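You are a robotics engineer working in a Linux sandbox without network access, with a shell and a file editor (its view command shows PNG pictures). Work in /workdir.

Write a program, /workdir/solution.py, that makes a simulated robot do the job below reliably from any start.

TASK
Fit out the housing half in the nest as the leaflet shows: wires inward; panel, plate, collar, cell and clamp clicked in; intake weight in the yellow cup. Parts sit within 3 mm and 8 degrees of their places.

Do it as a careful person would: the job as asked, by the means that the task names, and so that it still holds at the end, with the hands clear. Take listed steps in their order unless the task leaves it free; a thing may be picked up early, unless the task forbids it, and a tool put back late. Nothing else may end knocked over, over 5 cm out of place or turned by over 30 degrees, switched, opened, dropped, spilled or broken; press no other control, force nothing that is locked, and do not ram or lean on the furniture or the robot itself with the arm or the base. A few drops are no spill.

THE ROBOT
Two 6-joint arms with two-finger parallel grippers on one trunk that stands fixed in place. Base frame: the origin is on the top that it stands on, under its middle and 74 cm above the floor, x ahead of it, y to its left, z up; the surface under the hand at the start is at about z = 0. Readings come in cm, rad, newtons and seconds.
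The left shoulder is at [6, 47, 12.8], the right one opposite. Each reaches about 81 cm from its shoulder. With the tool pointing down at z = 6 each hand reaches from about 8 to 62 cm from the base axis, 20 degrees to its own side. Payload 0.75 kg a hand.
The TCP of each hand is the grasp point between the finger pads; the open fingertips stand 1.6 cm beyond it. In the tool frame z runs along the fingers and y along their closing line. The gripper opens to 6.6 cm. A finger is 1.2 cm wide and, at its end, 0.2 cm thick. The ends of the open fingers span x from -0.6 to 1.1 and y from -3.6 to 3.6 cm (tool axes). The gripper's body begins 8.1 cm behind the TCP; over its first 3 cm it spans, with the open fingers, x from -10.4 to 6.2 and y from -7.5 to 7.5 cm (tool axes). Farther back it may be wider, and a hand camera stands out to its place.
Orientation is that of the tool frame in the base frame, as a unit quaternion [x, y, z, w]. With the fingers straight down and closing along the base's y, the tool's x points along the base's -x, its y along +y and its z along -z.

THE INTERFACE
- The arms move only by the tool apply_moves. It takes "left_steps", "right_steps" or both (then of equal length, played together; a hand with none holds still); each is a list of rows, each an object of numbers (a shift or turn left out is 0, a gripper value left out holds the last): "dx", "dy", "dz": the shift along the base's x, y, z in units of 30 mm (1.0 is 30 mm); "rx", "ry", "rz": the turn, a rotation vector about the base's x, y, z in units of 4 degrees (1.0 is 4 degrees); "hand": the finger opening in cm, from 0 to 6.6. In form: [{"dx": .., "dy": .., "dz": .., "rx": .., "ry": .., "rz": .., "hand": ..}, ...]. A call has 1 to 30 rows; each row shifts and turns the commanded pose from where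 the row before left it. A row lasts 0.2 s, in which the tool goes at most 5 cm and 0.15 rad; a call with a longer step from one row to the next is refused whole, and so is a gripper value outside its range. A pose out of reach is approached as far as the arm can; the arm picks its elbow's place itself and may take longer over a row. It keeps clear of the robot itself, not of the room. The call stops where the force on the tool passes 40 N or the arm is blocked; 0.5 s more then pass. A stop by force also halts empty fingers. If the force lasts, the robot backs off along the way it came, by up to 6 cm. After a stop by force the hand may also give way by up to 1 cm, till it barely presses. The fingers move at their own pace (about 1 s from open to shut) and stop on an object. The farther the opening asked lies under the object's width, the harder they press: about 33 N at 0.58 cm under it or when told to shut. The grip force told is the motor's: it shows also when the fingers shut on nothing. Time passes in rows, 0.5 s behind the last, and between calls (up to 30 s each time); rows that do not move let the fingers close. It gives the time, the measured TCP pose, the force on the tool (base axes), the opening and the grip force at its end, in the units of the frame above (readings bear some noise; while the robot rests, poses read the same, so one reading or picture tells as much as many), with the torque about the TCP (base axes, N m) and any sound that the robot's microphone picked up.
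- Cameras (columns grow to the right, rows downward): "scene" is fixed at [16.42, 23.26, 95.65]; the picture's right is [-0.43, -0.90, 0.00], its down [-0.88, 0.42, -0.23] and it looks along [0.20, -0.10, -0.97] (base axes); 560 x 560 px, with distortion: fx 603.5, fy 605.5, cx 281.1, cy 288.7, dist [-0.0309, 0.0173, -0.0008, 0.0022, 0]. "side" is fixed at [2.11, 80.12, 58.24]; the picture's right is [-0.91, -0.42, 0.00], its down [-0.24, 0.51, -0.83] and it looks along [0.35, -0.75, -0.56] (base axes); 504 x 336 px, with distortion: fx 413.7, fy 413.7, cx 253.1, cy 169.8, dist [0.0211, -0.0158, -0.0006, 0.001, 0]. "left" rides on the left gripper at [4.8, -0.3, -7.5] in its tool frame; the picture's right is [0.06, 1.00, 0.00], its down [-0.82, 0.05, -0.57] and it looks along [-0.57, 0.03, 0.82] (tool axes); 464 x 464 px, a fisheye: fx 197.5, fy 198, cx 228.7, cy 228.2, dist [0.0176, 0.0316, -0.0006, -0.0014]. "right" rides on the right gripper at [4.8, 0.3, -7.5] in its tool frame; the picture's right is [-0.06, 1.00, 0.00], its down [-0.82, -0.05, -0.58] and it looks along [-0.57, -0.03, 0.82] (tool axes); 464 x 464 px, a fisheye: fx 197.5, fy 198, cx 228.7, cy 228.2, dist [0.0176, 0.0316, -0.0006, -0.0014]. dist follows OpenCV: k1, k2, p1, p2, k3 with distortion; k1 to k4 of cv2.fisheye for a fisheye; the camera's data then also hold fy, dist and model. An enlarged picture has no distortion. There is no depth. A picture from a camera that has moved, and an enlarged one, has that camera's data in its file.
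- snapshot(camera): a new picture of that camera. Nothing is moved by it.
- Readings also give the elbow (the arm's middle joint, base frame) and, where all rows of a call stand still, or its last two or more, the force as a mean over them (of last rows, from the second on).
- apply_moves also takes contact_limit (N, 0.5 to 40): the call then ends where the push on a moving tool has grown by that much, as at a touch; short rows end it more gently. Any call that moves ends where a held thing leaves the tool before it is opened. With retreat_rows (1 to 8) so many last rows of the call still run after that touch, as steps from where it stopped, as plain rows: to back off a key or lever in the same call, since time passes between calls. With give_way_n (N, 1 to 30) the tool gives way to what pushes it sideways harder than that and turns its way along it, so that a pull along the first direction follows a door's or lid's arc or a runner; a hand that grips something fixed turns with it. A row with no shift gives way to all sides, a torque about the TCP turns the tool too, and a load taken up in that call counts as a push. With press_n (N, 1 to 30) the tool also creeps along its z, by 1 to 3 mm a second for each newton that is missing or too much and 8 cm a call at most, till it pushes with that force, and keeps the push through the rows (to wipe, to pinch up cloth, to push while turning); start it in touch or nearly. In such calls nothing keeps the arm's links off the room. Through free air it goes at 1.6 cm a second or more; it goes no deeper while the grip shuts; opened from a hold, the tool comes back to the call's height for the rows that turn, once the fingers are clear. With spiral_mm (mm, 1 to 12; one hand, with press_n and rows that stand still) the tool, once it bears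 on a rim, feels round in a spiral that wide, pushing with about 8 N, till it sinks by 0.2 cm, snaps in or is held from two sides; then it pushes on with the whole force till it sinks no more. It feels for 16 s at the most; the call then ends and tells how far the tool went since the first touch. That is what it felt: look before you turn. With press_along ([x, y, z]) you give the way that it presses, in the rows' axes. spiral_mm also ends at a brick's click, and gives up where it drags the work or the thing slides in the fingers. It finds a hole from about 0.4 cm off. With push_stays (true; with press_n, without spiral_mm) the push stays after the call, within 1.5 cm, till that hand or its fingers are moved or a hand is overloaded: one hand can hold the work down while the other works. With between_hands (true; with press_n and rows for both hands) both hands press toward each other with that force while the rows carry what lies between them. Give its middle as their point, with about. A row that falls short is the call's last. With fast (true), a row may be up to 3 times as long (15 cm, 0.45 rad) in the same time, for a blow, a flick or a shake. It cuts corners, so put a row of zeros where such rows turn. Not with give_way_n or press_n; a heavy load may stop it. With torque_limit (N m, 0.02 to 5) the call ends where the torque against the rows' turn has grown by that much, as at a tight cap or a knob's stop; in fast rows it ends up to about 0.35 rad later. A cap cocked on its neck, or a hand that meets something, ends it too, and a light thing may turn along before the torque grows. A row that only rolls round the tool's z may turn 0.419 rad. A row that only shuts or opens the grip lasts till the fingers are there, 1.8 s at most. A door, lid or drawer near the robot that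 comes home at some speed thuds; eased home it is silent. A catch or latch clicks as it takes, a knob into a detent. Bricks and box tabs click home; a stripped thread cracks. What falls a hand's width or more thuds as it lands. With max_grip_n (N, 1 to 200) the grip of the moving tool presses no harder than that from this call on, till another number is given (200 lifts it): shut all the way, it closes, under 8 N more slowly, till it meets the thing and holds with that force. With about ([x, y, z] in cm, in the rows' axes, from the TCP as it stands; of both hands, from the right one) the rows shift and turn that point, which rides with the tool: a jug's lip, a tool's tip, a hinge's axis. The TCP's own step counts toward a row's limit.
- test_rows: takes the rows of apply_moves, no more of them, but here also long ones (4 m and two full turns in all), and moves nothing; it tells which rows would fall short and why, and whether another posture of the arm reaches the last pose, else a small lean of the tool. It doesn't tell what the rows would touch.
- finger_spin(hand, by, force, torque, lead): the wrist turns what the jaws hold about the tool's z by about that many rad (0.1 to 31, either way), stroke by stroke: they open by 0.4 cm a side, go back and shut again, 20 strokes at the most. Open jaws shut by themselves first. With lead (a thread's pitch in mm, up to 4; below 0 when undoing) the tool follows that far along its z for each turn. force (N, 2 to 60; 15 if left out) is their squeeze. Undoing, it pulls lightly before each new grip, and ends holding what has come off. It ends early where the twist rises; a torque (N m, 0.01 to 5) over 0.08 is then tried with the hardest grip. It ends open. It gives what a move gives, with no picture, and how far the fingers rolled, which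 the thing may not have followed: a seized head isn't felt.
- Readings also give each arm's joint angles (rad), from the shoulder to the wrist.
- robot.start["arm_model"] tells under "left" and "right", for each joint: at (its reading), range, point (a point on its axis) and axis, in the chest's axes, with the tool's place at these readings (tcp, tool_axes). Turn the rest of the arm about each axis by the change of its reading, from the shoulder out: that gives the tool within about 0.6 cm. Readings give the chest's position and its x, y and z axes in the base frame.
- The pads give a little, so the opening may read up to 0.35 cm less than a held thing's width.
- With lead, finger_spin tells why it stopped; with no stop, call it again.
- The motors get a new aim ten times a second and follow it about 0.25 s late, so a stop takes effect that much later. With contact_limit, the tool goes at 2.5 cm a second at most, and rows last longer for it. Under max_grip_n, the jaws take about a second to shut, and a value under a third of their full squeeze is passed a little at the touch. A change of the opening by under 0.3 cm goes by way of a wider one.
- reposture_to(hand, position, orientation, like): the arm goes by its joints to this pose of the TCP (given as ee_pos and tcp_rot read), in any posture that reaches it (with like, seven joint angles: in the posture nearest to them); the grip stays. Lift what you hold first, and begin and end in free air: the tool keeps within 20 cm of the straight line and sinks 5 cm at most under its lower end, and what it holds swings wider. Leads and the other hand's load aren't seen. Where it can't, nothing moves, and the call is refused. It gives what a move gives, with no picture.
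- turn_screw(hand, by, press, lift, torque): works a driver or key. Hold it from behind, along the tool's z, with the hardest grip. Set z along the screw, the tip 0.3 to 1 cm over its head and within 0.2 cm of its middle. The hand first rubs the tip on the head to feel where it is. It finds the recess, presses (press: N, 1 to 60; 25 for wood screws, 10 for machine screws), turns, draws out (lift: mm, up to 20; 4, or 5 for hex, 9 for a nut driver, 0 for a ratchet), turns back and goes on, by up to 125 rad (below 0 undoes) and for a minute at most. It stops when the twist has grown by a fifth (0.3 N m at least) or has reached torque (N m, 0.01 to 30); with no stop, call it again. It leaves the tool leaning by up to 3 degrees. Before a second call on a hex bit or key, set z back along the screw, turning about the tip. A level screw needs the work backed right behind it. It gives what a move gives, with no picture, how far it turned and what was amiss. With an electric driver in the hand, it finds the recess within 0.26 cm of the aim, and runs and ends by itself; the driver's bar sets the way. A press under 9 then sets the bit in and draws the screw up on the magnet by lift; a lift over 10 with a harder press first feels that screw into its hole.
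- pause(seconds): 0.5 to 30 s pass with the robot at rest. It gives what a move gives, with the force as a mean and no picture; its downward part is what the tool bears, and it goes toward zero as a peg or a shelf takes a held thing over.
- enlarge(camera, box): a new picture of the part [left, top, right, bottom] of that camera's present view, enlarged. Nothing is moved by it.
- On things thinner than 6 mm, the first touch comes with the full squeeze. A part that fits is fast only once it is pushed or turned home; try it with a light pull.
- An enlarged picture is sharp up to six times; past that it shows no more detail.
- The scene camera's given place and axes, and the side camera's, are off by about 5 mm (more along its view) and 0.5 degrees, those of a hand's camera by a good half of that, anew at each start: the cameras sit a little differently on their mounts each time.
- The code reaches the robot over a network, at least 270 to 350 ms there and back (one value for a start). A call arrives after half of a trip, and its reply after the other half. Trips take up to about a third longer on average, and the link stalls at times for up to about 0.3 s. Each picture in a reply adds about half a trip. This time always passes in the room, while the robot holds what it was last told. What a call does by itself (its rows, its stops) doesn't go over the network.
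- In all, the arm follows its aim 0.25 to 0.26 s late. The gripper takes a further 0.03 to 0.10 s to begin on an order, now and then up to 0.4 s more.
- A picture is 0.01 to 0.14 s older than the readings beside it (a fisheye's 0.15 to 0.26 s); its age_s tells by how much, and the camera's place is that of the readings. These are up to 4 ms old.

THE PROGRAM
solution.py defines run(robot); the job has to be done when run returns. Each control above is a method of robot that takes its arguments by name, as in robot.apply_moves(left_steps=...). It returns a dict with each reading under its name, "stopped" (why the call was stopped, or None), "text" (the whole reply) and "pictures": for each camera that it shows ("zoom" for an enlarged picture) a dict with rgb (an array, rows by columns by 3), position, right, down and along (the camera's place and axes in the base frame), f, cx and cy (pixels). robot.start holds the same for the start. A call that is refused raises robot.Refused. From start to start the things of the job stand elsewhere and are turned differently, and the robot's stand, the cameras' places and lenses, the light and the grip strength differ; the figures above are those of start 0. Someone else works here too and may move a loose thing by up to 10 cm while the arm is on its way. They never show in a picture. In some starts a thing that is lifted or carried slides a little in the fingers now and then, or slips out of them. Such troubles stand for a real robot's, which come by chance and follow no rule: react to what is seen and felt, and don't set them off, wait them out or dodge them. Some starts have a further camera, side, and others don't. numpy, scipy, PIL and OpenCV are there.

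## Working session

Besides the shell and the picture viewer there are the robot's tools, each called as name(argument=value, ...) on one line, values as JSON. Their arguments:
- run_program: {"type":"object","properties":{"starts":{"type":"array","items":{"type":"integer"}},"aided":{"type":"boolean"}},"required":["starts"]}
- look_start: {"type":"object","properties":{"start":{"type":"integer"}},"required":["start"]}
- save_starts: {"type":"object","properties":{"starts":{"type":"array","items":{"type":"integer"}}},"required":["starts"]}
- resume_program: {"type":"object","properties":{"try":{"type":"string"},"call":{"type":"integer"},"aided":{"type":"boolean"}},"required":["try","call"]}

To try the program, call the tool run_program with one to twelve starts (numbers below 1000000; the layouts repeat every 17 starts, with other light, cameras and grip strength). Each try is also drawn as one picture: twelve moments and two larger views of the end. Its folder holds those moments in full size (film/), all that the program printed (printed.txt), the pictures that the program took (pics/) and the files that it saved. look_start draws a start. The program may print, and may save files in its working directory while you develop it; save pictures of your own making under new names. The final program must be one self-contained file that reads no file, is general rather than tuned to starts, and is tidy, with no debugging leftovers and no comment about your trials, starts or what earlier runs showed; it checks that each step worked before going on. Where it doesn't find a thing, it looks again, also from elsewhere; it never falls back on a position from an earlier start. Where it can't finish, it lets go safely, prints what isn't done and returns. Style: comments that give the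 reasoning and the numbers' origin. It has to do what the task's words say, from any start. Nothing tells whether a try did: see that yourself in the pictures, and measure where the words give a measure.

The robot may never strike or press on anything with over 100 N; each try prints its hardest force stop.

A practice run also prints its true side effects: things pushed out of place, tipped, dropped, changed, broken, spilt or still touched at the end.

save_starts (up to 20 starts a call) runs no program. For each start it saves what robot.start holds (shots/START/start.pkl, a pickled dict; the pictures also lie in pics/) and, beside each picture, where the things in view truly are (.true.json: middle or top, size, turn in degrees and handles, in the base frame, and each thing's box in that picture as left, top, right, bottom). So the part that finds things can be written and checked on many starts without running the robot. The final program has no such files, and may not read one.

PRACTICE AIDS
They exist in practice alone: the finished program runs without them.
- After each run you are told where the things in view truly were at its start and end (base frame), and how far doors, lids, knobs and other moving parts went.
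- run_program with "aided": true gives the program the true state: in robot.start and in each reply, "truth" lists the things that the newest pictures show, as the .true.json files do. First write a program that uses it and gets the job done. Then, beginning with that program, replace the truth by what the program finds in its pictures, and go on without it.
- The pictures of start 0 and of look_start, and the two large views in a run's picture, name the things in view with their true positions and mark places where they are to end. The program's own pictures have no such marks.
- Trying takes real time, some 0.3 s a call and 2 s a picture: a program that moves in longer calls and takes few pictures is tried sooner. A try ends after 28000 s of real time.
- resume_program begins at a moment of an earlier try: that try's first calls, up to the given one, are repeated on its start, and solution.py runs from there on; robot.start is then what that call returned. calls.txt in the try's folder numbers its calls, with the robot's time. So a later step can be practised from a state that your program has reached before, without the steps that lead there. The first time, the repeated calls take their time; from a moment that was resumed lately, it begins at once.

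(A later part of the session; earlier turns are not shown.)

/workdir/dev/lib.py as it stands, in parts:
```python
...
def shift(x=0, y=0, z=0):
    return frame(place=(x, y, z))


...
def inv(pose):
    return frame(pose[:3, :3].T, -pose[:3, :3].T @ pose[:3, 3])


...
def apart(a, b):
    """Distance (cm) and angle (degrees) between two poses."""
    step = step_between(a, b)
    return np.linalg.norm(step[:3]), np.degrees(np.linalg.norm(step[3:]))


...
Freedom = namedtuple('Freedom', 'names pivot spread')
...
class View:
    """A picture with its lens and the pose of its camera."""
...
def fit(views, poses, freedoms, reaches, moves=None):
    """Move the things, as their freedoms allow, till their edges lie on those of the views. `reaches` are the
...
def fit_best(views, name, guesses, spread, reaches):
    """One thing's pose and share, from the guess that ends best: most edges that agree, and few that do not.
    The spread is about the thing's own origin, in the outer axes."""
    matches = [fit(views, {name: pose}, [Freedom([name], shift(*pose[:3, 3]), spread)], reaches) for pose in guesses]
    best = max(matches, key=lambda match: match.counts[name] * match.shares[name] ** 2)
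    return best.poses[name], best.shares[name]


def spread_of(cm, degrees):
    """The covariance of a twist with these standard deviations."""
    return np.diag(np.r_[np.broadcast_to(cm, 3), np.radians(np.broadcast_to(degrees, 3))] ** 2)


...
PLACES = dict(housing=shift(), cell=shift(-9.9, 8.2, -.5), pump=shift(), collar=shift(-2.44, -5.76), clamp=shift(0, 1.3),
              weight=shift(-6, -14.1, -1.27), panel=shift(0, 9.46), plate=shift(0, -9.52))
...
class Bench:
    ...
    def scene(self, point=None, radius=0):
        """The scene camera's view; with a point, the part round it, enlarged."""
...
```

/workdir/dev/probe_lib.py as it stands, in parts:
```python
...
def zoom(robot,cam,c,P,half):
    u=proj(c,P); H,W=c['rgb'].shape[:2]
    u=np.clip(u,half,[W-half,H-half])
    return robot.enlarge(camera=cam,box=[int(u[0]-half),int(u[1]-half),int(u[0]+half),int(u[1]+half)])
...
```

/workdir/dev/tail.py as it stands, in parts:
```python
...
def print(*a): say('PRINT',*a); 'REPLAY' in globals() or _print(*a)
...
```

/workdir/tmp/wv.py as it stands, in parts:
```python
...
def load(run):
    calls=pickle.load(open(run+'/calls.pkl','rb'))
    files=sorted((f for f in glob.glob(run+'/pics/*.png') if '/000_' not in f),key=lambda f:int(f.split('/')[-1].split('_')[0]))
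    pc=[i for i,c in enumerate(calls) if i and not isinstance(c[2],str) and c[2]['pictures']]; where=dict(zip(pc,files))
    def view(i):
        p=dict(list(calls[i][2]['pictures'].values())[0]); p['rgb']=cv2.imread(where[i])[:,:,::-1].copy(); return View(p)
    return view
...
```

run_program(starts=[312,313,314,315,316,317,318,319,320,321,322,323])

```text
start 312: the program ran to its end; ended at 616 s after 235 calls; force stops 0; side effects: none; picture: runs/069_start312/film.png
truly, at the start (base frame, cm): bare housing half middle [27.6, 32.0, 0.8], turned -61.0 degrees; leaded pump middle [46.7, 9.7, 3.0], turned -90.0 degrees; piped intake weight middle [40.7, -3.6, 1.7], turned 90.0 degrees; leaded switch panel middle [46.7, 19.4, 3.0], turned -90.0 degrees; leaded lamp plate middle [46.7, 0.5, 3.0], turned -90.0 degrees; leaded battery cell middle [41.7, 13.8, 2.5], turned -180.0 degrees; piped bottle collar middle [44.3, 4.2, 3.0], turned -90.0 degrees; pump clamp middle [18.9, 26.5, 1.3], turned -123.0 degrees; crank case middle [35.5, -13.5, 3.6], turned -90.0 degrees; short intake tube middle [41.2, 1.4, 2.0]; large motor middle [44.0, -13.5, 3.2], turned -90.0 degrees; short feed tube middle [46.9, 5.0, 3.3]; diaphragm holder middle [27.0, -16.5, 0.7], turned -90.0 degrees; red cell wire middle [43.4, 12.2, 1.7]; wobble plate middle [37.0, -21.5, 0.9], turned -90.0 degrees; black cell wire middle [43.6, 11.7, 1.7]
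truly, at the end (base frame, cm): bare housing half middle [29.5, 10.1, 2.0], turned -90.0 degrees; leaded pump middle [35.5, 9.8, 3.0], turned -90.0 degrees; piped intake weight middle [29.7, -3.6, 1.7], turned 92.0 degrees; leaded switch panel middle [35.5, 19.4, 3.0], turned -90.0 degrees; leaded lamp plate middle [35.4, 0.5, 3.0], turned -90.0 degrees; leaded battery cell middle [25.6, 18.4, 2.5], turned -91.0 degrees; piped bottle collar middle [33.0, 4.3, 3.0], turned -90.0 degrees; pump clamp middle [35.5, 11.4, 3.4], turned -90.0 degrees; diaphragm holder middle [27.0, -16.5, 0.7], turned -90.0 degrees; wobble plate middle [37.0, -21.5, 0.9], turned -90.0 degrees; crank case middle [35.5, -13.5, 3.6], turned -90.0 degrees; brass cam middle [45.0, -21.5, 0.6], turned -90.0 degrees; valve plate middle [44.5, -43.5, 0.6], turned -90.0 degrees; large motor middle [44.0, -13.5, 3.2], turned -90.0 degrees; pump head middle [44.5, -52.5, 1.2], turned -90.0 degrees; short intake tube middle [30.1, 1.5, 2.0]
Done.

start 313: the program ran to its end; ended at 586 s after 224 calls; force stops 0; side effects: none; picture: runs/069_start313/film.png
truly, at the start (base frame, cm): bare housing half middle [37.7, 34.9, 0.8], turned -79.0 degrees; leaded pump middle [46.7, 9.7, 3.0], turned -90.0 degrees; piped intake weight middle [40.7, -3.6, 1.7], turned 90.0 degrees; leaded switch panel middle [46.7, 19.4, 3.0], turned -90.0 degrees; leaded lamp plate middle [46.7, 0.5, 3.0], turned -90.0 degrees; leaded battery cell middle [41.7, 13.8, 2.5], turned -180.0 degrees; piped bottle collar middle [44.3, 4.2, 3.0], turned -90.0 degrees; pump clamp middle [19.3, 31.3, 1.3], turned -118.0 degrees; short intake tube middle [41.2, 1.4, 2.0]; crank case middle [35.5,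 -13.5, 3.6], turned -90.0 degrees; diaphragm holder middle [27.0, -16.5, 0.7], turned -90.0 degrees; large motor middle [44.0, -13.5, 3.2], turned -90.0 degrees; short feed tube middle [46.9, 5.0, 3.3]; wobble plate middle [37.0, -21.5, 0.9], turned -90.0 degrees; black cell wire middle [43.6, 11.7, 1.7]; red cell wire middle [43.4, 12.2, 1.7]
truly, at the end (base frame, cm): bare housing half middle [29.6, 10.1, 2.0], turned -90.0 degrees; leaded pump middle [35.5, 9.8, 3.0], turned -90.0 degrees; piped intake weight middle [29.6, -3.6, 1.7], turned 91.0 degrees; leaded switch panel middle [35.6, 19.4, 3.0], turned -90.0 degrees; leaded lamp plate middle [35.5, 0.5, 3.0], turned -89.0 degrees; leaded battery cell middle [25.7, 18.4, 2.6], turned -90.0 degrees; piped bottle collar middle [33.0, 4.3, 3.0], turned -90.0 degrees; pump clamp middle [35.5, 11.4, 3.4], turned -90.0 degrees; diaphragm holder middle [27.0, -16.5, 0.7], turned -90.0 degrees; wobble plate middle [37.0, -21.5, 0.9], turned -90.0 degrees; crank case middle [35.5, -13.5, 3.6], turned -90.0 degrees; brass cam middle [45.0, -21.5, 0.6], turned -90.0 degrees; valve plate middle [44.5, -43.5, 0.6], turned -90.0 degrees; large motor middle [44.0, -13.5, 3.2], turned -90.0 degrees; pump head middle [44.5, -52.5, 1.2], turned -90.0 degrees; short intake tube middle [30.1, 1.5, 2.0]
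Done.

start 314: the program ran to its end; ended at 1123 s after 416 calls; force stops 0; side effects: none; picture: runs/069_start314/film.png
truly, at the start (base frame, cm): bare housing half middle [32.3, 34.7, 0.8], turned -85.0 degrees; leaded pump middle [46.7, 9.7, 3.0], turned -90.0 degrees; piped intake weight middle [40.7, -3.6, 1.7], turned 90.0 degrees; leaded switch panel middle [46.7, 19.4, 3.0], turned -90.0 degrees; leaded lamp plate middle [46.7, 0.5, 3.0], turned -90.0 degrees; leaded battery cell middle [41.7, 13.8, 2.5], turned -180.0 degrees; piped bottle collar middle [44.3, 4.2, 3.0], turned -90.0 degrees; pump clamp middle [13.1, 20.0, 1.3], turned -76.0 degrees; short intake tube middle [41.2, 1.4, 2.0]; crank case middle [35.5, -13.5, 3.6], turned -90.0 degrees; large motor middle [44.0, -13.5, 3.2], turned -90.0 degrees; short feed tube middle [46.9, 5.0, 3.3]; red cell wire middle [43.4, 12.2, 1.7]; black cell wire middle [43.6, 11.7, 1.7]; black motor wire middle [48.7, 16.5, 2.2]; diaphragm holder middle [27.0, -16.5, 0.7], turned -90.0 degrees
truly, at the end (base frame, cm): bare housing half middle [29.5, 10.1, 2.0], turned -90.0 degrees; leaded pump middle [35.5, 9.9, 3.0], turned -90.0 degrees; piped intake weight middle [29.5, -3.6, 1.7], turned 90.0 degrees; leaded switch panel middle [35.5, 19.5, 3.0], turned -90.0 degrees; leaded lamp plate middle [35.5, 0.6, 3.0], turned -90.0 degrees; leaded battery cell middle [25.6, 18.3, 2.6], turned -90.0 degrees; piped bottle collar middle [33.1, 4.3, 3.0], turned -89.0 degrees; pump clamp middle [35.5, 11.4, 3.4], turned -90.0 degrees; diaphragm holder middle [27.0, -16.5, 0.7], turned -90.0 degrees; wobble plate middle [37.0, -21.5, 0.9], turned -90.0 degrees; crank case middle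 [35.5, -13.5, 3.6], turned -90.0 degrees; brass cam middle [45.0, -21.5, 0.6], turned -90.0 degrees; valve plate middle [44.5, -43.5, 0.6], turned -90.0 degrees; large motor middle [44.0, -13.5, 3.2], turned -90.0 degrees; pump head middle [44.5, -52.5, 1.2], turned -90.0 degrees; short intake tube middle [30.1, 1.5, 2.0]
seat_housing: stopped in row 6 (left hand): the held thing left the tool; the commanded pose is now the measured one
seat_clamp: the clamp is not where it should be
seat_plate: the fingers missed the plate
seat_plate: stopped in row 11 (left hand): the held thing left the tool; the commanded pose is now the measured one
Done.

start 315: the program ran to its end; ended at 856 s after 313 calls; force stops 0; side effects: none; picture: runs/069_start315/film.png
truly, at the start (base frame, cm): bare housing half middle [37.7, 33.3, 0.8], turned -93.0 degrees; leaded pump middle [46.7, 9.7, 3.0], turned -90.0 degrees; piped intake weight middle [40.7, -3.6, 1.7], turned 90.0 degrees; leaded switch panel middle [46.7, 19.4, 3.0], turned -90.0 degrees; leaded lamp plate middle [46.7, 0.5, 3.0], turned -90.0 degrees; leaded battery cell middle [41.7, 13.8, 2.5], turned -180.0 degrees; piped bottle collar middle [44.3, 4.2, 3.0], turned -90.0 degrees; pump clamp middle [14.8, 17.6, 1.3], turned -59.0 degrees; crank case middle [35.5, -13.5, 3.6], turned -90.0 degrees; large motor middle [44.0, -13.5, 3.2], turned -90.0 degrees; diaphragm holder middle [27.0, -16.5, 0.7], turned -90.0 degrees; wobble plate middle [37.0, -21.5, 0.9], turned -90.0 degrees; short intake tube middle [41.2, 1.4, 2.0]; red cell wire middle [43.4, 12.2, 1.7]; black cell wire middle [43.6, 11.7, 1.7]; black motor wire middle [48.7, 16.5, 2.2]
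truly, at the end (base frame, cm): bare housing half middle [29.6, 9.9, 2.0], turned -89.0 degrees; leaded pump middle [35.6, 9.8, 3.0], turned -90.0 degrees; piped intake weight middle [29.6, -3.8, 1.7], turned 89.0 degrees; leaded switch panel middle [35.5, 19.4, 3.0], turned -89.0 degrees; leaded lamp plate middle [35.7, 0.5, 3.0], turned -89.0 degrees; leaded battery cell middle [25.6, 18.1, 2.6], turned -90.0 degrees; piped bottle collar middle [33.2, 4.2, 3.0], turned -88.0 degrees; pump clamp middle [35.6, 11.3, 3.4], turned -89.0 degrees; diaphragm holder middle [27.0, -16.5, 0.7], turned -90.0 degrees; wobble plate middle [37.0, -21.5, 0.9], turned -90.0 degrees; crank case middle [35.5, -13.5, 3.6], turned -90.0 degrees; valve plate middle [44.5, -43.5, 0.6], turned -90.0 degrees; brass cam middle [45.0, -21.5, 0.6], turned -90.0 degrees; large motor middle [44.0, -13.5, 3.2], turned -90.0 degrees
Done.

start 316: the program ran to its end; ended at 710 s after 261 calls; force stops 0; side effects: none; picture: runs/069_start316/film.png
truly, at the start (base frame, cm): bare housing half middle [33.0, 37.4, 0.8], turned -97.0 degrees; leaded pump middle [46.7, 9.7, 3.0], turned -90.0 degrees; piped intake weight middle [40.7, -3.6, 1.7], turned 90.0 degrees; leaded switch panel middle [46.7, 19.4, 3.0], turned -90.0 degrees; leaded lamp plate middle [46.7, 0.5, 3.0], turned -90.0 degrees; leaded battery cell middle [41.7, 13.8, 2.5], turned -180.0 degrees; piped bottle collar middle [44.3, 4.2, 3.0], turned -90.0 degrees; pump clamp middle [26.7, 31.9, 1.3], turned -99.0 degrees; crank case middle [35.5, -13.5, 3.6], turned -90.0 degrees; large motor middle [44.0, -13.5, 3.2], turned -90.0 degrees; diaphragm holder middle [27.0, -16.5, 0.7], turned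 -90.0 degrees; short intake tube middle [41.2, 1.4, 2.0]; wobble plate middle [37.0, -21.5, 0.9], turned -90.0 degrees; short feed tube middle [46.9, 5.0, 3.3]; red cell wire middle [43.4, 12.2, 1.7]; black cell wire middle [43.6, 11.7, 1.7]
truly, at the end (base frame, cm): bare housing half middle [29.6, 9.9, 2.0], turned -89.0 degrees; leaded pump middle [35.5, 9.7, 3.0], turned -89.0 degrees; piped intake weight middle [29.6, -3.8, 1.7], turned 89.0 degrees; leaded switch panel middle [35.4, 19.4, 3.0], turned -89.0 degrees; leaded lamp plate middle [35.6, 0.5, 3.0], turned -88.0 degrees; leaded battery cell middle [25.5, 18.1, 2.6], turned -89.0 degrees; piped bottle collar middle [33.1, 4.2, 3.0], turned -89.0 degrees; pump clamp middle [35.5, 11.3, 3.4], turned -89.0 degrees; diaphragm holder middle [27.0, -16.5, 0.7], turned -90.0 degrees; wobble plate middle [37.0, -21.5, 0.9], turned -90.0 degrees; crank case middle [35.5, -13.5, 3.6], turned -90.0 degrees; brass cam middle [45.0, -21.5, 0.6], turned -90.0 degrees; large motor middle [44.0, -13.5, 3.2], turned -90.0 degrees; short intake tube middle [30.2, 1.3, 2.0]
Done.

start 317: the program ran to its end; ended at 555 s after 208 calls; force stops 0; side effects: none; picture: runs/069_start317/film.png
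truly, at the start (base frame, cm): bare housing half middle [26.6, 36.6, 0.8], turned -98.0 degrees; leaded pump middle [46.7, 9.7, 3.0], turned -90.0 degrees; piped intake weight middle [40.7, -3.6, 1.7], turned 90.0 degrees; leaded switch panel middle [46.7, 19.4, 3.0], turned -90.0 degrees; leaded lamp plate middle [46.7, 0.5, 3.0], turned -90.0 degrees; leaded battery cell middle [41.7, 13.8, 2.5], turned -180.0 degrees; piped bottle collar middle [44.3, 4.2, 3.0], turned -90.0 degrees; pump clamp middle [20.4, 32.5, 1.3], turned -112.0 degrees; crank case middle [35.5, -13.5, 3.6], turned -90.0 degrees; large motor middle [44.0, -13.5, 3.2], turned -90.0 degrees; short intake tube middle [41.2, 1.4, 2.0]; diaphragm holder middle [27.0, -16.5, 0.7], turned -90.0 degrees; wobble plate middle [37.0, -21.5, 0.9], turned -90.0 degrees; short feed tube middle [46.9, 5.0, 3.3]; brass cam middle [45.0, -21.5, 0.6], turned -90.0 degrees; black cell wire middle [43.6, 11.7, 1.7]
truly, at the end (base frame, cm): bare housing half middle [29.5, 10.2, 2.0], turned -91.0 degrees; leaded pump middle [35.4, 9.8, 3.0], turned -91.0 degrees; piped intake weight middle [29.6, -3.5, 1.7], turned 92.0 degrees; leaded switch panel middle [35.5, 19.4, 3.0], turned -90.0 degrees; leaded lamp plate middle [35.3, 0.5, 3.0], turned -91.0 degrees; leaded battery cell middle [25.6, 18.4, 2.5], turned -91.0 degrees; piped bottle collar middle [32.9, 4.3, 3.0], turned -90.0 degrees; pump clamp middle [35.4, 11.4, 3.4], turned -90.0 degrees; diaphragm holder middle [27.0, -16.5, 0.7], turned -90.0 degrees; wobble plate middle [37.0, -21.5, 0.9], turned -90.0 degrees; crank case middle [35.5, -13.5, 3.6], turned -90.0 degrees; brass cam middle [45.0, -21.5, 0.6], turned -90.0 degrees; valve plate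 middle [44.5, -43.5, 0.6], turned -90.0 degrees; large motor middle [44.0, -13.5, 3.2], turned -90.0 degrees; short intake tube middle [30.0, 1.5, 2.0]
Done.

start 318: the program ran to its end; ended at 668 s after 266 calls; force stops 0; side effects: none; picture: runs/069_start318/film.png
truly, at the start (base frame, cm): bare housing half middle [40.9, 35.4, 0.8], turned -66.0 degrees; leaded pump middle [46.7, 9.7, 3.0], turned -90.0 degrees; piped intake weight middle [40.7, -3.6, 1.7], turned 90.0 degrees; leaded switch panel middle [46.7, 19.4, 3.0], turned -90.0 degrees; leaded lamp plate middle [46.7, 0.5, 3.0], turned -90.0 degrees; leaded battery cell middle [41.7, 13.8, 2.5], turned -180.0 degrees; piped bottle collar middle [44.3, 4.2, 3.0], turned -90.0 degrees; pump clamp middle [14.6, 17.2, 1.3], turned -116.0 degrees; crank case middle [35.5, -13.5, 3.6], turned -90.0 degrees; large motor middle [44.0, -13.5, 3.2], turned -90.0 degrees; short intake tube middle [41.2, 1.4, 2.0]; diaphragm holder middle [27.0, -16.5, 0.7], turned -90.0 degrees; wobble plate middle [37.0, -21.5, 0.9], turned -90.0 degrees; short feed tube middle [46.9, 5.0, 3.3]; black motor wire middle [48.7, 16.5, 2.2]; red motor wire middle [49.8, 16.6, 2.0]
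truly, at the end (base frame, cm): bare housing half middle [29.4, 10.1, 2.0], turned -91.0 degrees; leaded pump middle [35.4, 9.9, 3.0], turned -91.0 degrees; piped intake weight middle [29.6, -3.6, 1.7], turned 92.0 degrees; leaded switch panel middle [35.5, 19.4, 3.0], turned -90.0 degrees; leaded lamp plate middle [35.3, 0.6, 3.0], turned -90.0 degrees; leaded battery cell middle [25.6, 18.4, 2.6], turned -91.0 degrees; piped bottle collar middle [32.9, 4.3, 3.0], turned -89.0 degrees; pump clamp middle [35.4, 11.4, 3.4], turned -90.0 degrees; diaphragm holder middle [27.0, -16.5, 0.7], turned -90.0 degrees; wobble plate middle [37.0, -21.5, 0.9], turned -90.0 degrees; crank case middle [35.5, -13.5, 3.6], turned -90.0 degrees; brass cam middle [45.0, -21.5, 0.6], turned -90.0 degrees; valve plate middle [44.5, -43.5, 0.6], turned -90.0 degrees; large motor middle [44.0, -13.5, 3.2], turned -90.0 degrees; pump head middle [44.5, -52.5, 1.2], turned -90.0 degrees; short intake tube middle [30.0, 1.5, 2.0]
Done.

start 319: the program ran to its end; ended at 762 s after 284 calls; force stops 0; side effects: none; picture: runs/069_start319/film.png
truly, at the start (base frame, cm): bare housing half middle [36.8, 34.8, 0.8], turned -72.0 degrees; leaded pump middle [46.7, 9.7, 3.0], turned -90.0 degrees; piped intake weight middle [40.7, -3.6, 1.7], turned 90.0 degrees; leaded switch panel middle [46.7, 19.4, 3.0], turned -90.0 degrees; leaded lamp plate middle [46.7, 0.5, 3.0], turned -90.0 degrees; leaded battery cell middle [41.7, 13.8, 2.5], turned -180.0 degrees; piped bottle collar middle [44.3, 4.2, 3.0], turned -90.0 degrees; pump clamp middle [19.9, 29.7, 1.3], turned -108.0 degrees; crank case middle [35.5, -13.5, 3.6], turned -90.0 degrees; large motor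 middle [44.0, -13.5, 3.2], turned -90.0 degrees; short intake tube middle [41.2, 1.4, 2.0]; diaphragm holder middle [27.0, -16.5, 0.7], turned -90.0 degrees; short feed tube middle [46.9, 5.0, 3.3]; wobble plate middle [37.0, -21.5, 0.9], turned -90.0 degrees; brass cam middle [45.0, -21.5, 0.6], turned -90.0 degrees; black cell wire middle [43.6, 11.7, 1.7]
truly, at the end (base frame, cm): bare housing half middle [29.5, 10.0, 2.0], turned -90.0 degrees; leaded pump middle [35.5, 9.8, 3.0], turned -90.0 degrees; piped intake weight middle [29.6, -3.7, 1.7], turned 91.0 degrees; leaded switch panel middle [35.4, 19.4, 3.0], turned -89.0 degrees; leaded lamp plate middle [35.5, 0.5, 3.0], turned -89.0 degrees; leaded battery cell middle [25.5, 18.2, 2.6], turned -89.0 degrees; piped bottle collar middle [33.0, 4.2, 3.0], turned -89.0 degrees; pump clamp middle [35.4, 11.3, 3.4], turned -90.0 degrees; diaphragm holder middle [27.0, -16.5, 0.7], turned -90.0 degrees; wobble plate middle [37.0, -21.5, 0.9], turned -90.0 degrees; crank case middle [35.5, -13.5, 3.6], turned -90.0 degrees; valve plate middle [44.5, -43.5, 0.6], turned -90.0 degrees; brass cam middle [45.0, -21.5, 0.6], turned -90.0 degrees; large motor middle [44.0, -13.5, 3.2], turned -90.0 degrees; pump head middle [44.5, -52.5, 1.2], turned -90.0 degrees; short intake tube middle [30.1, 1.4, 2.0]
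seat_plate: stopped in row 11 (left hand): the held thing left the tool; the commanded pose is now the measured one
Done.

start 320: the program ran to its end; ended at 594 s after 225 calls; force stops 0; side effects: none; picture: runs/069_start320/film.png
truly, at the start (base frame, cm): bare housing half middle [29.0, 38.4, 0.8], turned -103.0 degrees; leaded pump middle [46.7, 9.7, 3.0], turned -90.0 degrees; piped intake weight middle [40.7, -3.6, 1.7], turned 90.0 degrees; leaded switch panel middle [46.7, 19.4, 3.0], turned -90.0 degrees; leaded lamp plate middle [46.7, 0.5, 3.0], turned -90.0 degrees; leaded battery cell middle [41.7, 13.8, 2.5], turned -180.0 degrees; piped bottle collar middle [44.3, 4.2, 3.0], turned -90.0 degrees; pump clamp middle [23.8, 33.2, 1.3], turned -104.0 degrees; short intake tube middle [41.2, 1.4, 2.0]; crank case middle [35.5, -13.5, 3.6], turned -90.0 degrees; large motor middle [44.0, -13.5, 3.2], turned -90.0 degrees; short feed tube middle [46.9, 5.0, 3.3]; diaphragm holder middle [27.0, -16.5, 0.7], turned -90.0 degrees; wobble plate middle [37.0, -21.5, 0.9], turned -90.0 degrees; black cell wire middle [43.6, 11.7, 1.7]; red cell wire middle [43.4, 12.2, 1.7]
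truly, at the end (base frame, cm): bare housing half middle [29.5, 10.2, 2.0], turned -91.0 degrees; leaded pump middle [35.4, 9.8, 3.0], turned -91.0 degrees; piped intake weight middle [29.5, -3.6, 1.7], turned 91.0 degrees; leaded switch panel middle [35.6, 19.4, 3.0], turned -91.0 degrees; leaded lamp plate middle [35.2, 0.5, 3.0], turned -90.0 degrees; leaded battery cell middle [25.7, 18.4, 2.6], turned -91.0 degrees; piped bottle collar middle [32.9, 4.3, 3.0], turned -90.0 degrees; pump clamp middle [35.4, 11.4, 3.4], turned -90.0 degrees; diaphragm holder middle [27.0, -16.5, 0.7], turned -90.0 degrees; wobble plate middle [37.0, -21.5, 0.9], turned -90.0 degrees; crank case middle [35.5, -13.5, 3.6], turned -90.0 degrees; brass cam middle [45.0, -21.5, 0.6], turned -90.0 degrees; large motor middle [44.0, -13.5, 3.2], turned -90.0 degrees; short intake tube middle [29.9, 1.5, 2.0]
Done.

start 321: the program ran to its end; ended at 604 s after 228 calls; force stops 0; side effects: none; picture: runs/069_start321/film.png
truly, at the start (base frame, cm): bare housing half middle [37.8, 35.0, 0.8], turned -70.0 degrees; leaded pump middle [46.7, 9.7, 3.0], turned -90.0 degrees; piped intake weight middle [40.7, -3.6, 1.7], turned 90.0 degrees; leaded switch panel middle [46.7, 19.4, 3.0], turned -90.0 degrees; leaded lamp plate middle [46.7, 0.5, 3.0], turned -90.0 degrees; leaded battery cell middle [41.7, 13.8, 2.5], turned -180.0 degrees; piped bottle collar middle [44.3, 4.2, 3.0], turned -90.0 degrees; pump clamp middle [16.0, 30.5, 1.3], turned -87.0 degrees; crank case middle [35.5, -13.5, 3.6], turned -90.0 degrees; large motor middle [44.0, -13.5, 3.2], turned -90.0 degrees; short intake tube middle [41.2, 1.4, 2.0]; diaphragm holder middle [27.0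, -16.5, 0.7], turned -90.0 degrees; wobble plate middle [37.0, -21.5, 0.9], turned -90.0 degrees; short feed tube middle [46.9, 5.0, 3.3]; brass cam middle [45.0, -21.5, 0.6], turned -90.0 degrees; black cell wire middle [43.6, 11.7, 1.7]
truly, at the end (base frame, cm): bare housing half middle [29.5, 10.1, 2.0], turned -90.0 degrees; leaded pump middle [35.5, 9.9, 3.0], turned -90.0 degrees; piped intake weight middle [29.6, -3.6, 1.7], turned 91.0 degrees; leaded switch panel middle [35.4, 19.5, 3.0], turned -89.0 degrees; leaded lamp plate middle [35.5, 0.6, 3.0], turned -89.0 degrees; leaded battery cell middle [25.5, 18.3, 2.5], turned -90.0 degrees; piped bottle collar middle [33.0, 4.3, 3.0], turned -89.0 degrees; pump clamp middle [35.4, 11.4, 3.4], turned -90.0 degrees; diaphragm holder middle [27.0, -16.5, 0.7], turned -90.0 degrees; wobble plate middle [37.0, -21.5, 0.9], turned -90.0 degrees; crank case middle [35.5, -13.5, 3.6], turned -90.0 degrees; brass cam middle [45.0, -21.5, 0.6], turned -90.0 degrees; large motor middle [44.0, -13.5, 3.2], turned -90.0 degrees; valve plate middle [44.5, -43.5, 0.6], turned -90.0 degrees; pump head middle [44.5, -52.5, 1.2], turned -90.0 degrees; short intake tube middle [30.1, 1.5, 2.0]
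Done.

start 322: the program ran to its end; ended at 633 s after 232 calls; force stops 0; side effects: none; picture: runs/069_start322/film.png
truly, at the start (base frame, cm): bare housing half middle [39.5, 35.4, 0.8], turned -109.0 degrees; leaded pump middle [46.7, 9.7, 3.0], turned -90.0 degrees; piped intake weight middle [40.7, -3.6, 1.7], turned 90.0 degrees; leaded switch panel middle [46.7, 19.4, 3.0], turned -90.0 degrees; leaded lamp plate middle [46.7, 0.5, 3.0], turned -90.0 degrees; leaded battery cell middle [41.7, 13.8, 2.5], turned -180.0 degrees; piped bottle collar middle [44.3, 4.2, 3.0], turned -90.0 degrees; pump clamp middle [23.4, 32.5, 1.3], turned -86.0 degrees; crank case middle [35.5, -13.5, 3.6], turned -90.0 degrees; diaphragm holder middle [27.0, -16.5, 0.7], turned -90.0 degrees; short intake tube middle [41.2, 1.4, 2.0]; large motor middle [44.0, -13.5, 3.2], turned -90.0 degrees; short feed tube middle [46.9, 5.0, 3.3]; wobble plate middle [37.0, -21.5, 0.9], turned -90.0 degrees; black cell wire middle [43.6, 11.7, 1.7]; red cell wire middle [43.4, 12.2, 1.7]
truly, at the end (base frame, cm): bare housing half middle [29.6, 9.9, 2.0], turned -89.0 degrees; leaded pump middle [35.5, 9.7, 3.0], turned -89.0 degrees; piped intake weight middle [29.5, -3.8, 1.7], turned 89.0 degrees; leaded switch panel middle [35.4, 19.3, 3.0], turned -88.0 degrees; leaded lamp plate middle [35.7, 0.4, 3.0], turned -89.0 degrees; leaded battery cell middle [25.5, 18.0, 2.5], turned -89.0 degrees; piped bottle collar middle [33.2, 4.1, 3.0], turned -88.0 degrees; pump clamp middle [35.5, 11.3, 3.4], turned -89.0 degrees; diaphragm holder middle [27.0, -16.5, 0.7], turned -90.0 degrees; wobble plate middle [37.0, -21.5, 0.9], turned -90.0 degrees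; crank case middle [35.5, -13.5, 3.6], turned -90.0 degrees; brass cam middle [45.0, -21.5, 0.6], turned -90.0 degrees; large motor middle [44.0, -13.5, 3.2], turned -90.0 degrees; valve plate middle [44.5, -43.5, 0.6], turned -90.0 degrees; pump head middle [44.5, -52.5, 1.2], turned -90.0 degrees; short intake tube middle [30.2, 1.3, 2.0]
Done.

start 323: the program ran to its end; ended at 677 s after 255 calls; force stops 0; side effects: none; picture: runs/069_start323/film.png
truly, at the start (base frame, cm): bare housing half middle [39.2, 32.5, 0.8], turned -82.0 degrees; leaded pump middle [46.7, 9.7, 3.0], turned -90.0 degrees; piped intake weight middle [40.7, -3.6, 1.7], turned 90.0 degrees; leaded switch panel middle [46.7, 19.4, 3.0], turned -90.0 degrees; leaded lamp plate middle [46.7, 0.5, 3.0], turned -90.0 degrees; leaded battery cell middle [41.7, 13.8, 2.5], turned -180.0 degrees; piped bottle collar middle [44.3, 4.2, 3.0], turned -90.0 degrees; pump clamp middle [19.4, 30.8, 1.3], turned -78.0 degrees; short intake tube middle [41.2, 1.4, 2.0]; crank case middle [35.5, -13.5, 3.6], turned -90.0 degrees; large motor middle [44.0, -13.5, 3.2], turned -90.0 degrees; short feed tube middle [46.9, 5.0, 3.3]; diaphragm holder middle [27.0, -16.5, 0.7], turned -90.0 degrees; wobble plate middle [37.0, -21.5, 0.9], turned -90.0 degrees; black cell wire middle [43.6, 11.7, 1.7]; red cell wire middle [43.4, 12.2, 1.7]
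truly, at the end (base frame, cm): bare housing half middle [29.5, 10.0, 2.0], turned -90.0 degrees; leaded pump middle [35.5, 9.8, 3.0], turned -90.0 degrees; piped intake weight middle [29.6, -3.7, 1.7], turned 91.0 degrees; leaded switch panel middle [35.5, 19.4, 3.0], turned -89.0 degrees; leaded lamp plate middle [35.5, 0.5, 3.0], turned -89.0 degrees; leaded battery cell middle [25.6, 18.2, 2.5], turned -89.0 degrees; piped bottle collar middle [33.1, 4.3, 3.0], turned -88.0 degrees; pump clamp middle [35.5, 11.4, 3.4], turned -89.0 degrees; diaphragm holder middle [27.0, -16.5, 0.7], turned -90.0 degrees; wobble plate middle [37.0, -21.5, 0.9], turned -90.0 degrees; crank case middle [35.5, -13.5, 3.6], turned -90.0 degrees; valve plate middle [44.5, -43.5, 0.6], turned -90.0 degrees; brass cam middle [45.0, -21.5, 0.6], turned -90.0 degrees; large motor middle [44.0, -13.5, 3.2], turned -90.0 degrees; pump head middle [44.5, -52.5, 1.2], turned -90.0 degrees
Done.
```

```bash
cd /workdir && cp solution.py tmp/solution_069.py && cat tmp/endpics.py; ls runs/069_start320 runs/069_start320/film; python3 - <<'E'
import cv2,glob,numpy as np
ims=[]
for d in sorted(glob.glob('/workdir/runs/069*')):
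    f=sorted(glob.glob(d+'/pics/*zoom.png'))[-1]
    im=cv2.imread(f); im=(255*(im/255.)**.65).astype(np.uint8)
    im=cv2.resize(im,(500,500),interpolation=cv2.INTER_AREA); cv2.putText(im,d[-3:],(4,22),0,.7,(0,255,255),2); ims.append(im)
cv2.imwrite('/workdir/tmp/m.png',np.vstack([np.hstack(ims[i:i+4]) for i in (0,4,8)]))
E
```

```text
import sys,glob,cv2,numpy as np
k=int(sys.argv[2]); size=int(sys.argv[3]) if len(sys.argv)>3 else 400
ims=[]
for d in sorted(glob.glob(f'/workdir/runs/{sys.argv[1]}*')):
    z=sorted(glob.glob(d+'/pics/*_zoom.png'),key=lambda f:int(f.split('/')[-1].split('_')[0]))
    im=cv2.resize(cv2.imread(z[k]),(size,size),interpolation=cv2.INTER_AREA)
    cv2.putText(im,d.split('start')[-1],(5,20),0,.7,(0,255,255),2); ims.append(im)
while len(ims)%4: ims.append(0*ims[0])
cv2.imwrite('/workdir/tmp/m.png',np.vstack([np.hstack(ims[i:i+4]) for i in range(0,len(ims),4)]))
runs/069_start320:
calls.txt
film
film.png
pics
printed.txt
solution.py

runs/069_start320/film:
00_0s.png
01_15s.png
02_47s.png
03_83s.png
04_110s.png
05_144s.png
06_183s.png
07_234s.png
08_300s.png
09_380s.png
10_483s.png
11_594s.png
```

View /workdir/tmp/m.png

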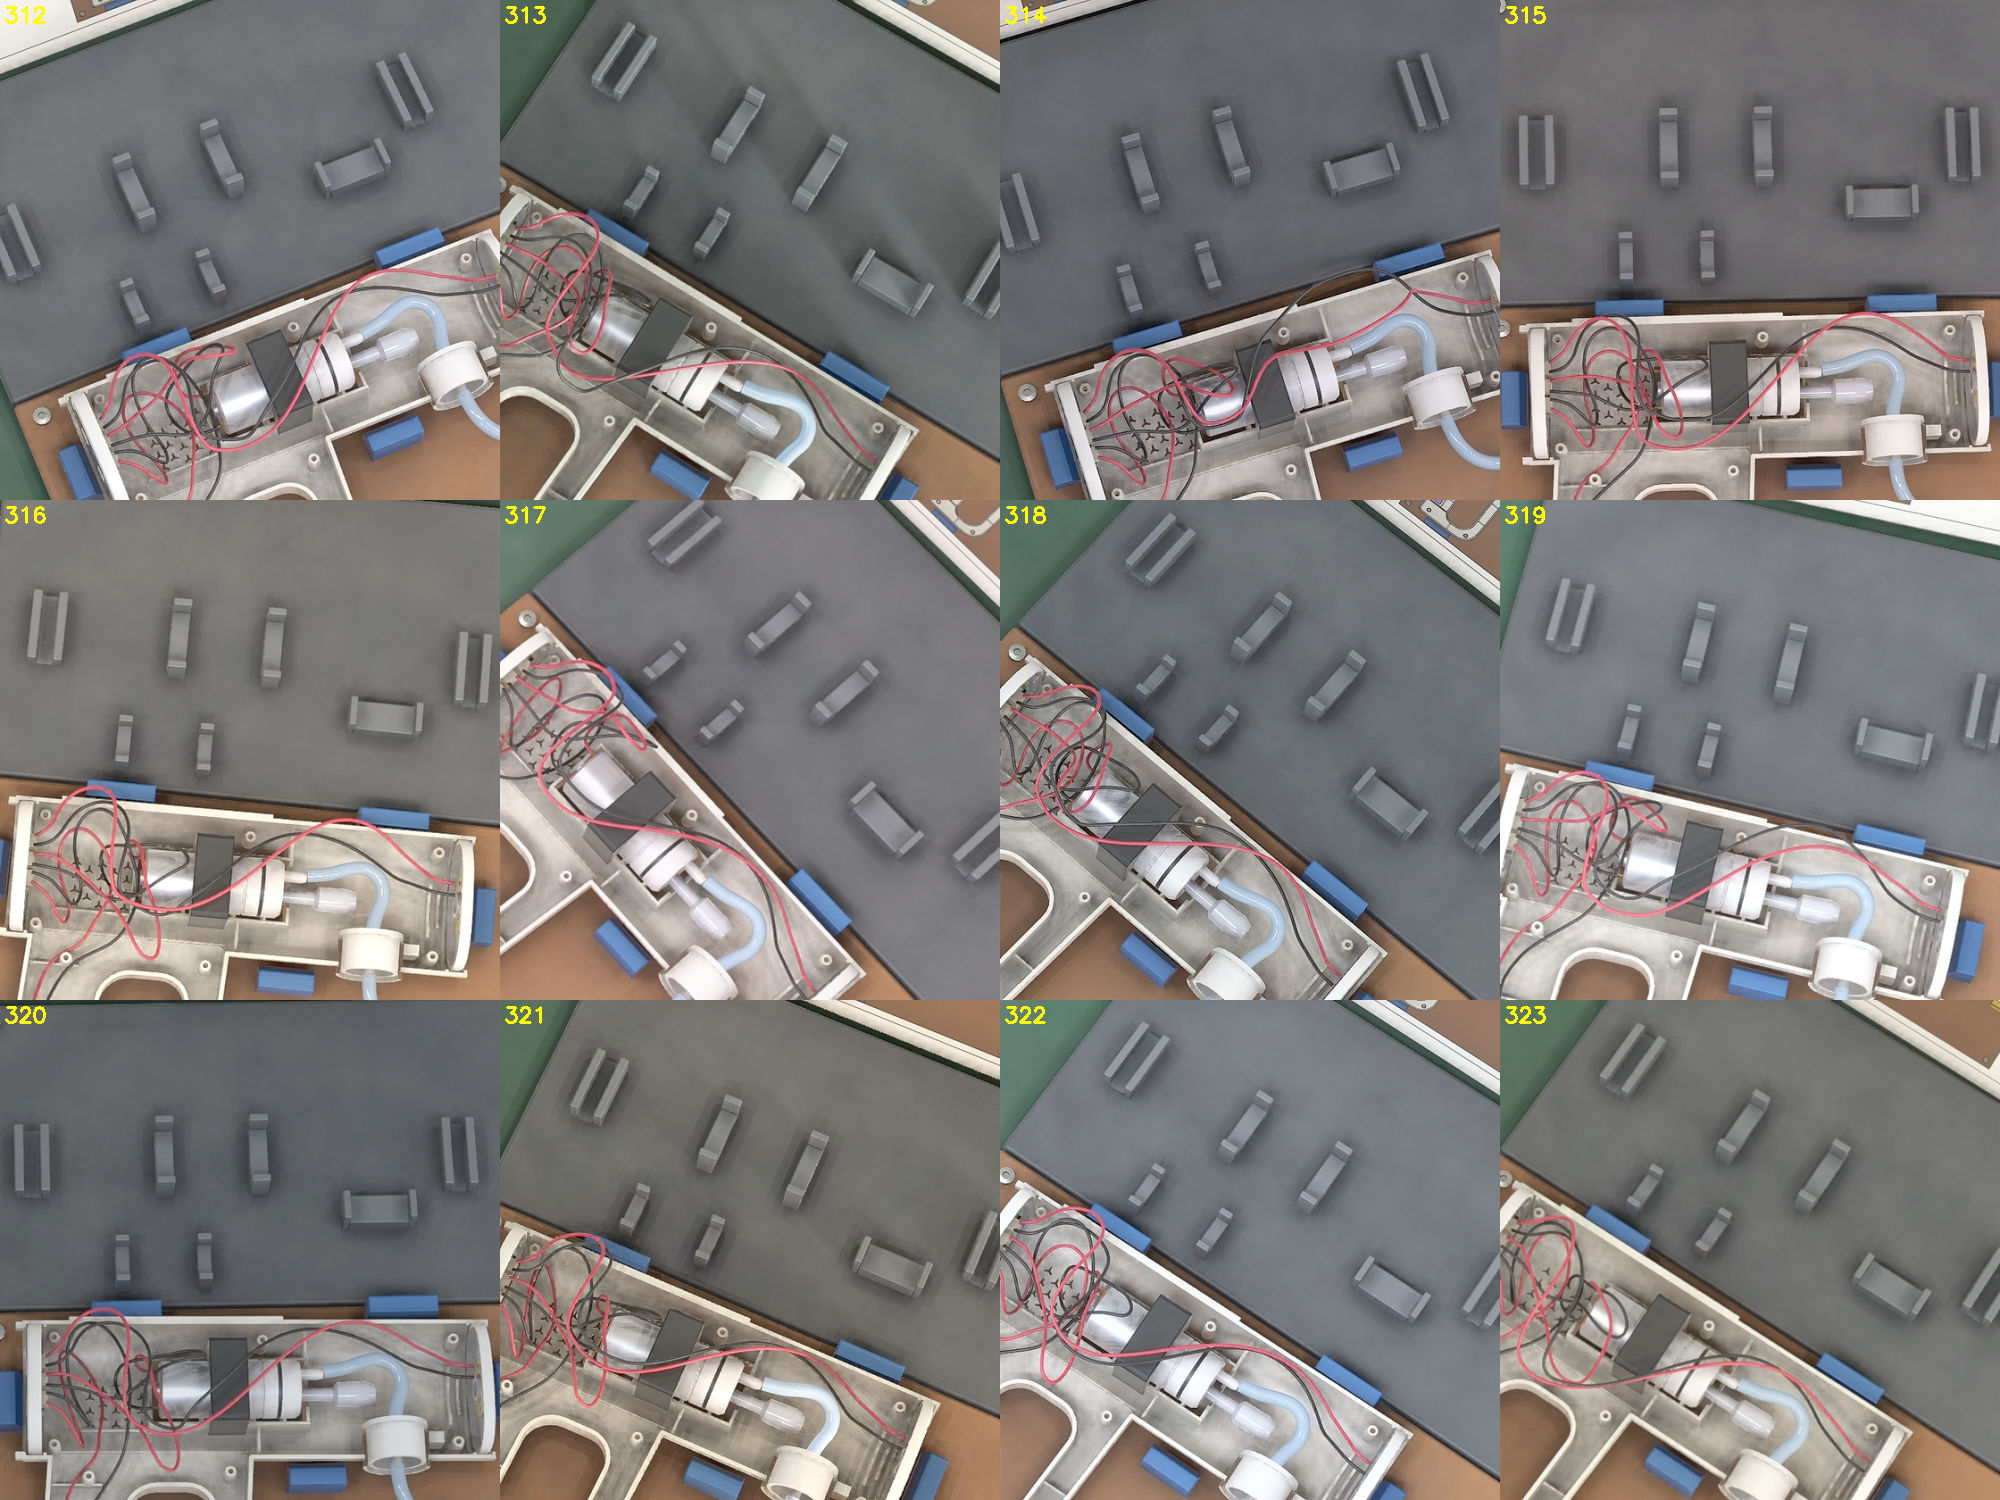

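```bash
cd /workdir && python3 tmp/endpics.py 069 -4 300 && cp tmp/m.png tmp/m1.png && python3 tmp/endpics.py 069 -2 300 && python3 - <<'E'
import cv2,numpy as np
cv2.imwrite('/workdir/tmp/m.png',np.vstack([cv2.imread('/workdir/tmp/m1.png'),cv2.imread('/workdir/tmp/m.png')]))
E
cat > tmp/meas.py <<'E'
import sys,glob,json; sys.path.insert(0,'/workdir/dev')
from lib import *
np.set_printoptions(precision=2,suppress=True,linewidth=200)
def V(f):
    p=json.load(open(f[:-4]+'.json')); p['rgb']=cv2.imread(f)[:,:,::-1].copy(); return View(p)
for d in sorted(glob.glob(f'/workdir/runs/{sys.argv[1]}*')):
    key=lambda f:int(f.split('/')[-1].split('_')[0])
    w=V(sorted(glob.glob(d+'/pics/*scene.png'),key=key)[1])
    seen,share=fit_best([w],'nest',[shift(35.5,10,3)],spread_of([1,1,.7],[.5,.5,3]),(2,1.2,.6,.3,.2))
    vs=[V(f) for f in sorted(glob.glob(d+'/pics/*zoom.png'),key=key)[-4:-1]]
    for v in vs: v.pose=inv(seen)@w.told
    poses=dict(PLACES,nest=np.eye(4)); ins=[n for n in PLACES if n not in('housing','weight')]
    fr=[Freedom([n],shift(*poses[n][:3,3]),spread_of([.05,.05,.01],[.3,.3,1])) for n in ins]
    fr+=[Freedom(ns,shift(*poses[ns[0]][:3,3]),spread_of([.15,.15,.01],[.1,.1,2])) for ns in(['housing',*ins],['weight'])]
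    fr.append(Freedom(list(poses),np.eye(4),spread_of([.05,.05,.01],.05)))
    m=fit(vs,poses,fr,(.4,.3,.2,.12,.08))
    print(d[-3:],f'{share:.2f}',' '.join('%s %.1fmm/%.0f'%((n,)+tuple(np.array(apart(inv(m.poses['nest'])@m.poses[n],PLACES[n]))*[10,1])) for n in PLACES))
E
python3 tmp/meas.py 069
```

```text
312 0.95 housing 0.9mm/0 cell 1.6mm/0 pump 1.5mm/0 collar 1.0mm/0 clamp 0.6mm/0 weight 1.9mm/1 panel 0.8mm/0 plate 1.1mm/0
313 0.96 housing 1.0mm/0 cell 1.8mm/0 pump 1.7mm/0 collar 1.0mm/0 clamp 1.0mm/0 weight 1.7mm/1 panel 1.5mm/0 plate 0.7mm/1
314 0.93 housing 1.0mm/0 cell 0.8mm/0 pump 1.8mm/0 collar 0.5mm/1 clamp 0.8mm/0 weight 0.6mm/0 panel 0.9mm/0 plate 1.0mm/0
315 0.94 housing 1.1mm/1 cell 1.3mm/1 pump 1.5mm/1 collar 1.7mm/1 clamp 1.1mm/1 weight 1.1mm/1 panel 0.3mm/1 plate 2.1mm/1
316 0.95 housing 0.2mm/1 cell 1.2mm/0 pump 0.5mm/1 collar 1.0mm/1 clamp 0.3mm/1 weight 1.6mm/0 panel 0.7mm/1 plate 1.3mm/1
317 0.93 housing 1.1mm/1 cell 2.4mm/0 pump 1.5mm/1 collar 1.7mm/0 clamp 1.0mm/1 weight 1.5mm/1 panel 1.2mm/0 plate 1.9mm/1
318 0.96 housing 1.6mm/1 cell 2.4mm/1 pump 2.2mm/1 collar 2.2mm/0 clamp 1.5mm/0 weight 1.4mm/1 panel 1.0mm/0 plate 2.2mm/1
319 0.95 housing 0.7mm/0 cell 0.6mm/0 pump 0.9mm/0 collar 0.7mm/1 clamp 0.8mm/0 weight 1.3mm/1 panel 0.9mm/1 plate 0.5mm/1
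320 0.95 housing 1.0mm/1 cell 2.4mm/1 pump 1.4mm/1 collar 1.9mm/0 clamp 0.8mm/1 weight 0.9mm/1 panel 0.9mm/1 plate 2.3mm/0
321 0.96 housing 1.1mm/0 cell 0.8mm/0 pump 1.8mm/0 collar 0.5mm/1 clamp 1.2mm/1 weight 1.1mm/1 panel 1.2mm/1 plate 1.1mm/1
322 0.95 housing 0.6mm/1 cell 1.6mm/1 pump 1.0mm/1 collar 1.7mm/1 clamp 0.5mm/1 weight 1.1mm/1 panel 0.7mm/1 plate 2.2mm/0
323 0.94 housing 0.5mm/0 cell 0.3mm/1 pump 1.2mm/0 collar 0.2mm/2 clamp 0.5mm/1 weight 1.5mm/0 panel 0.5mm/1 plate 0.9mm/1
```

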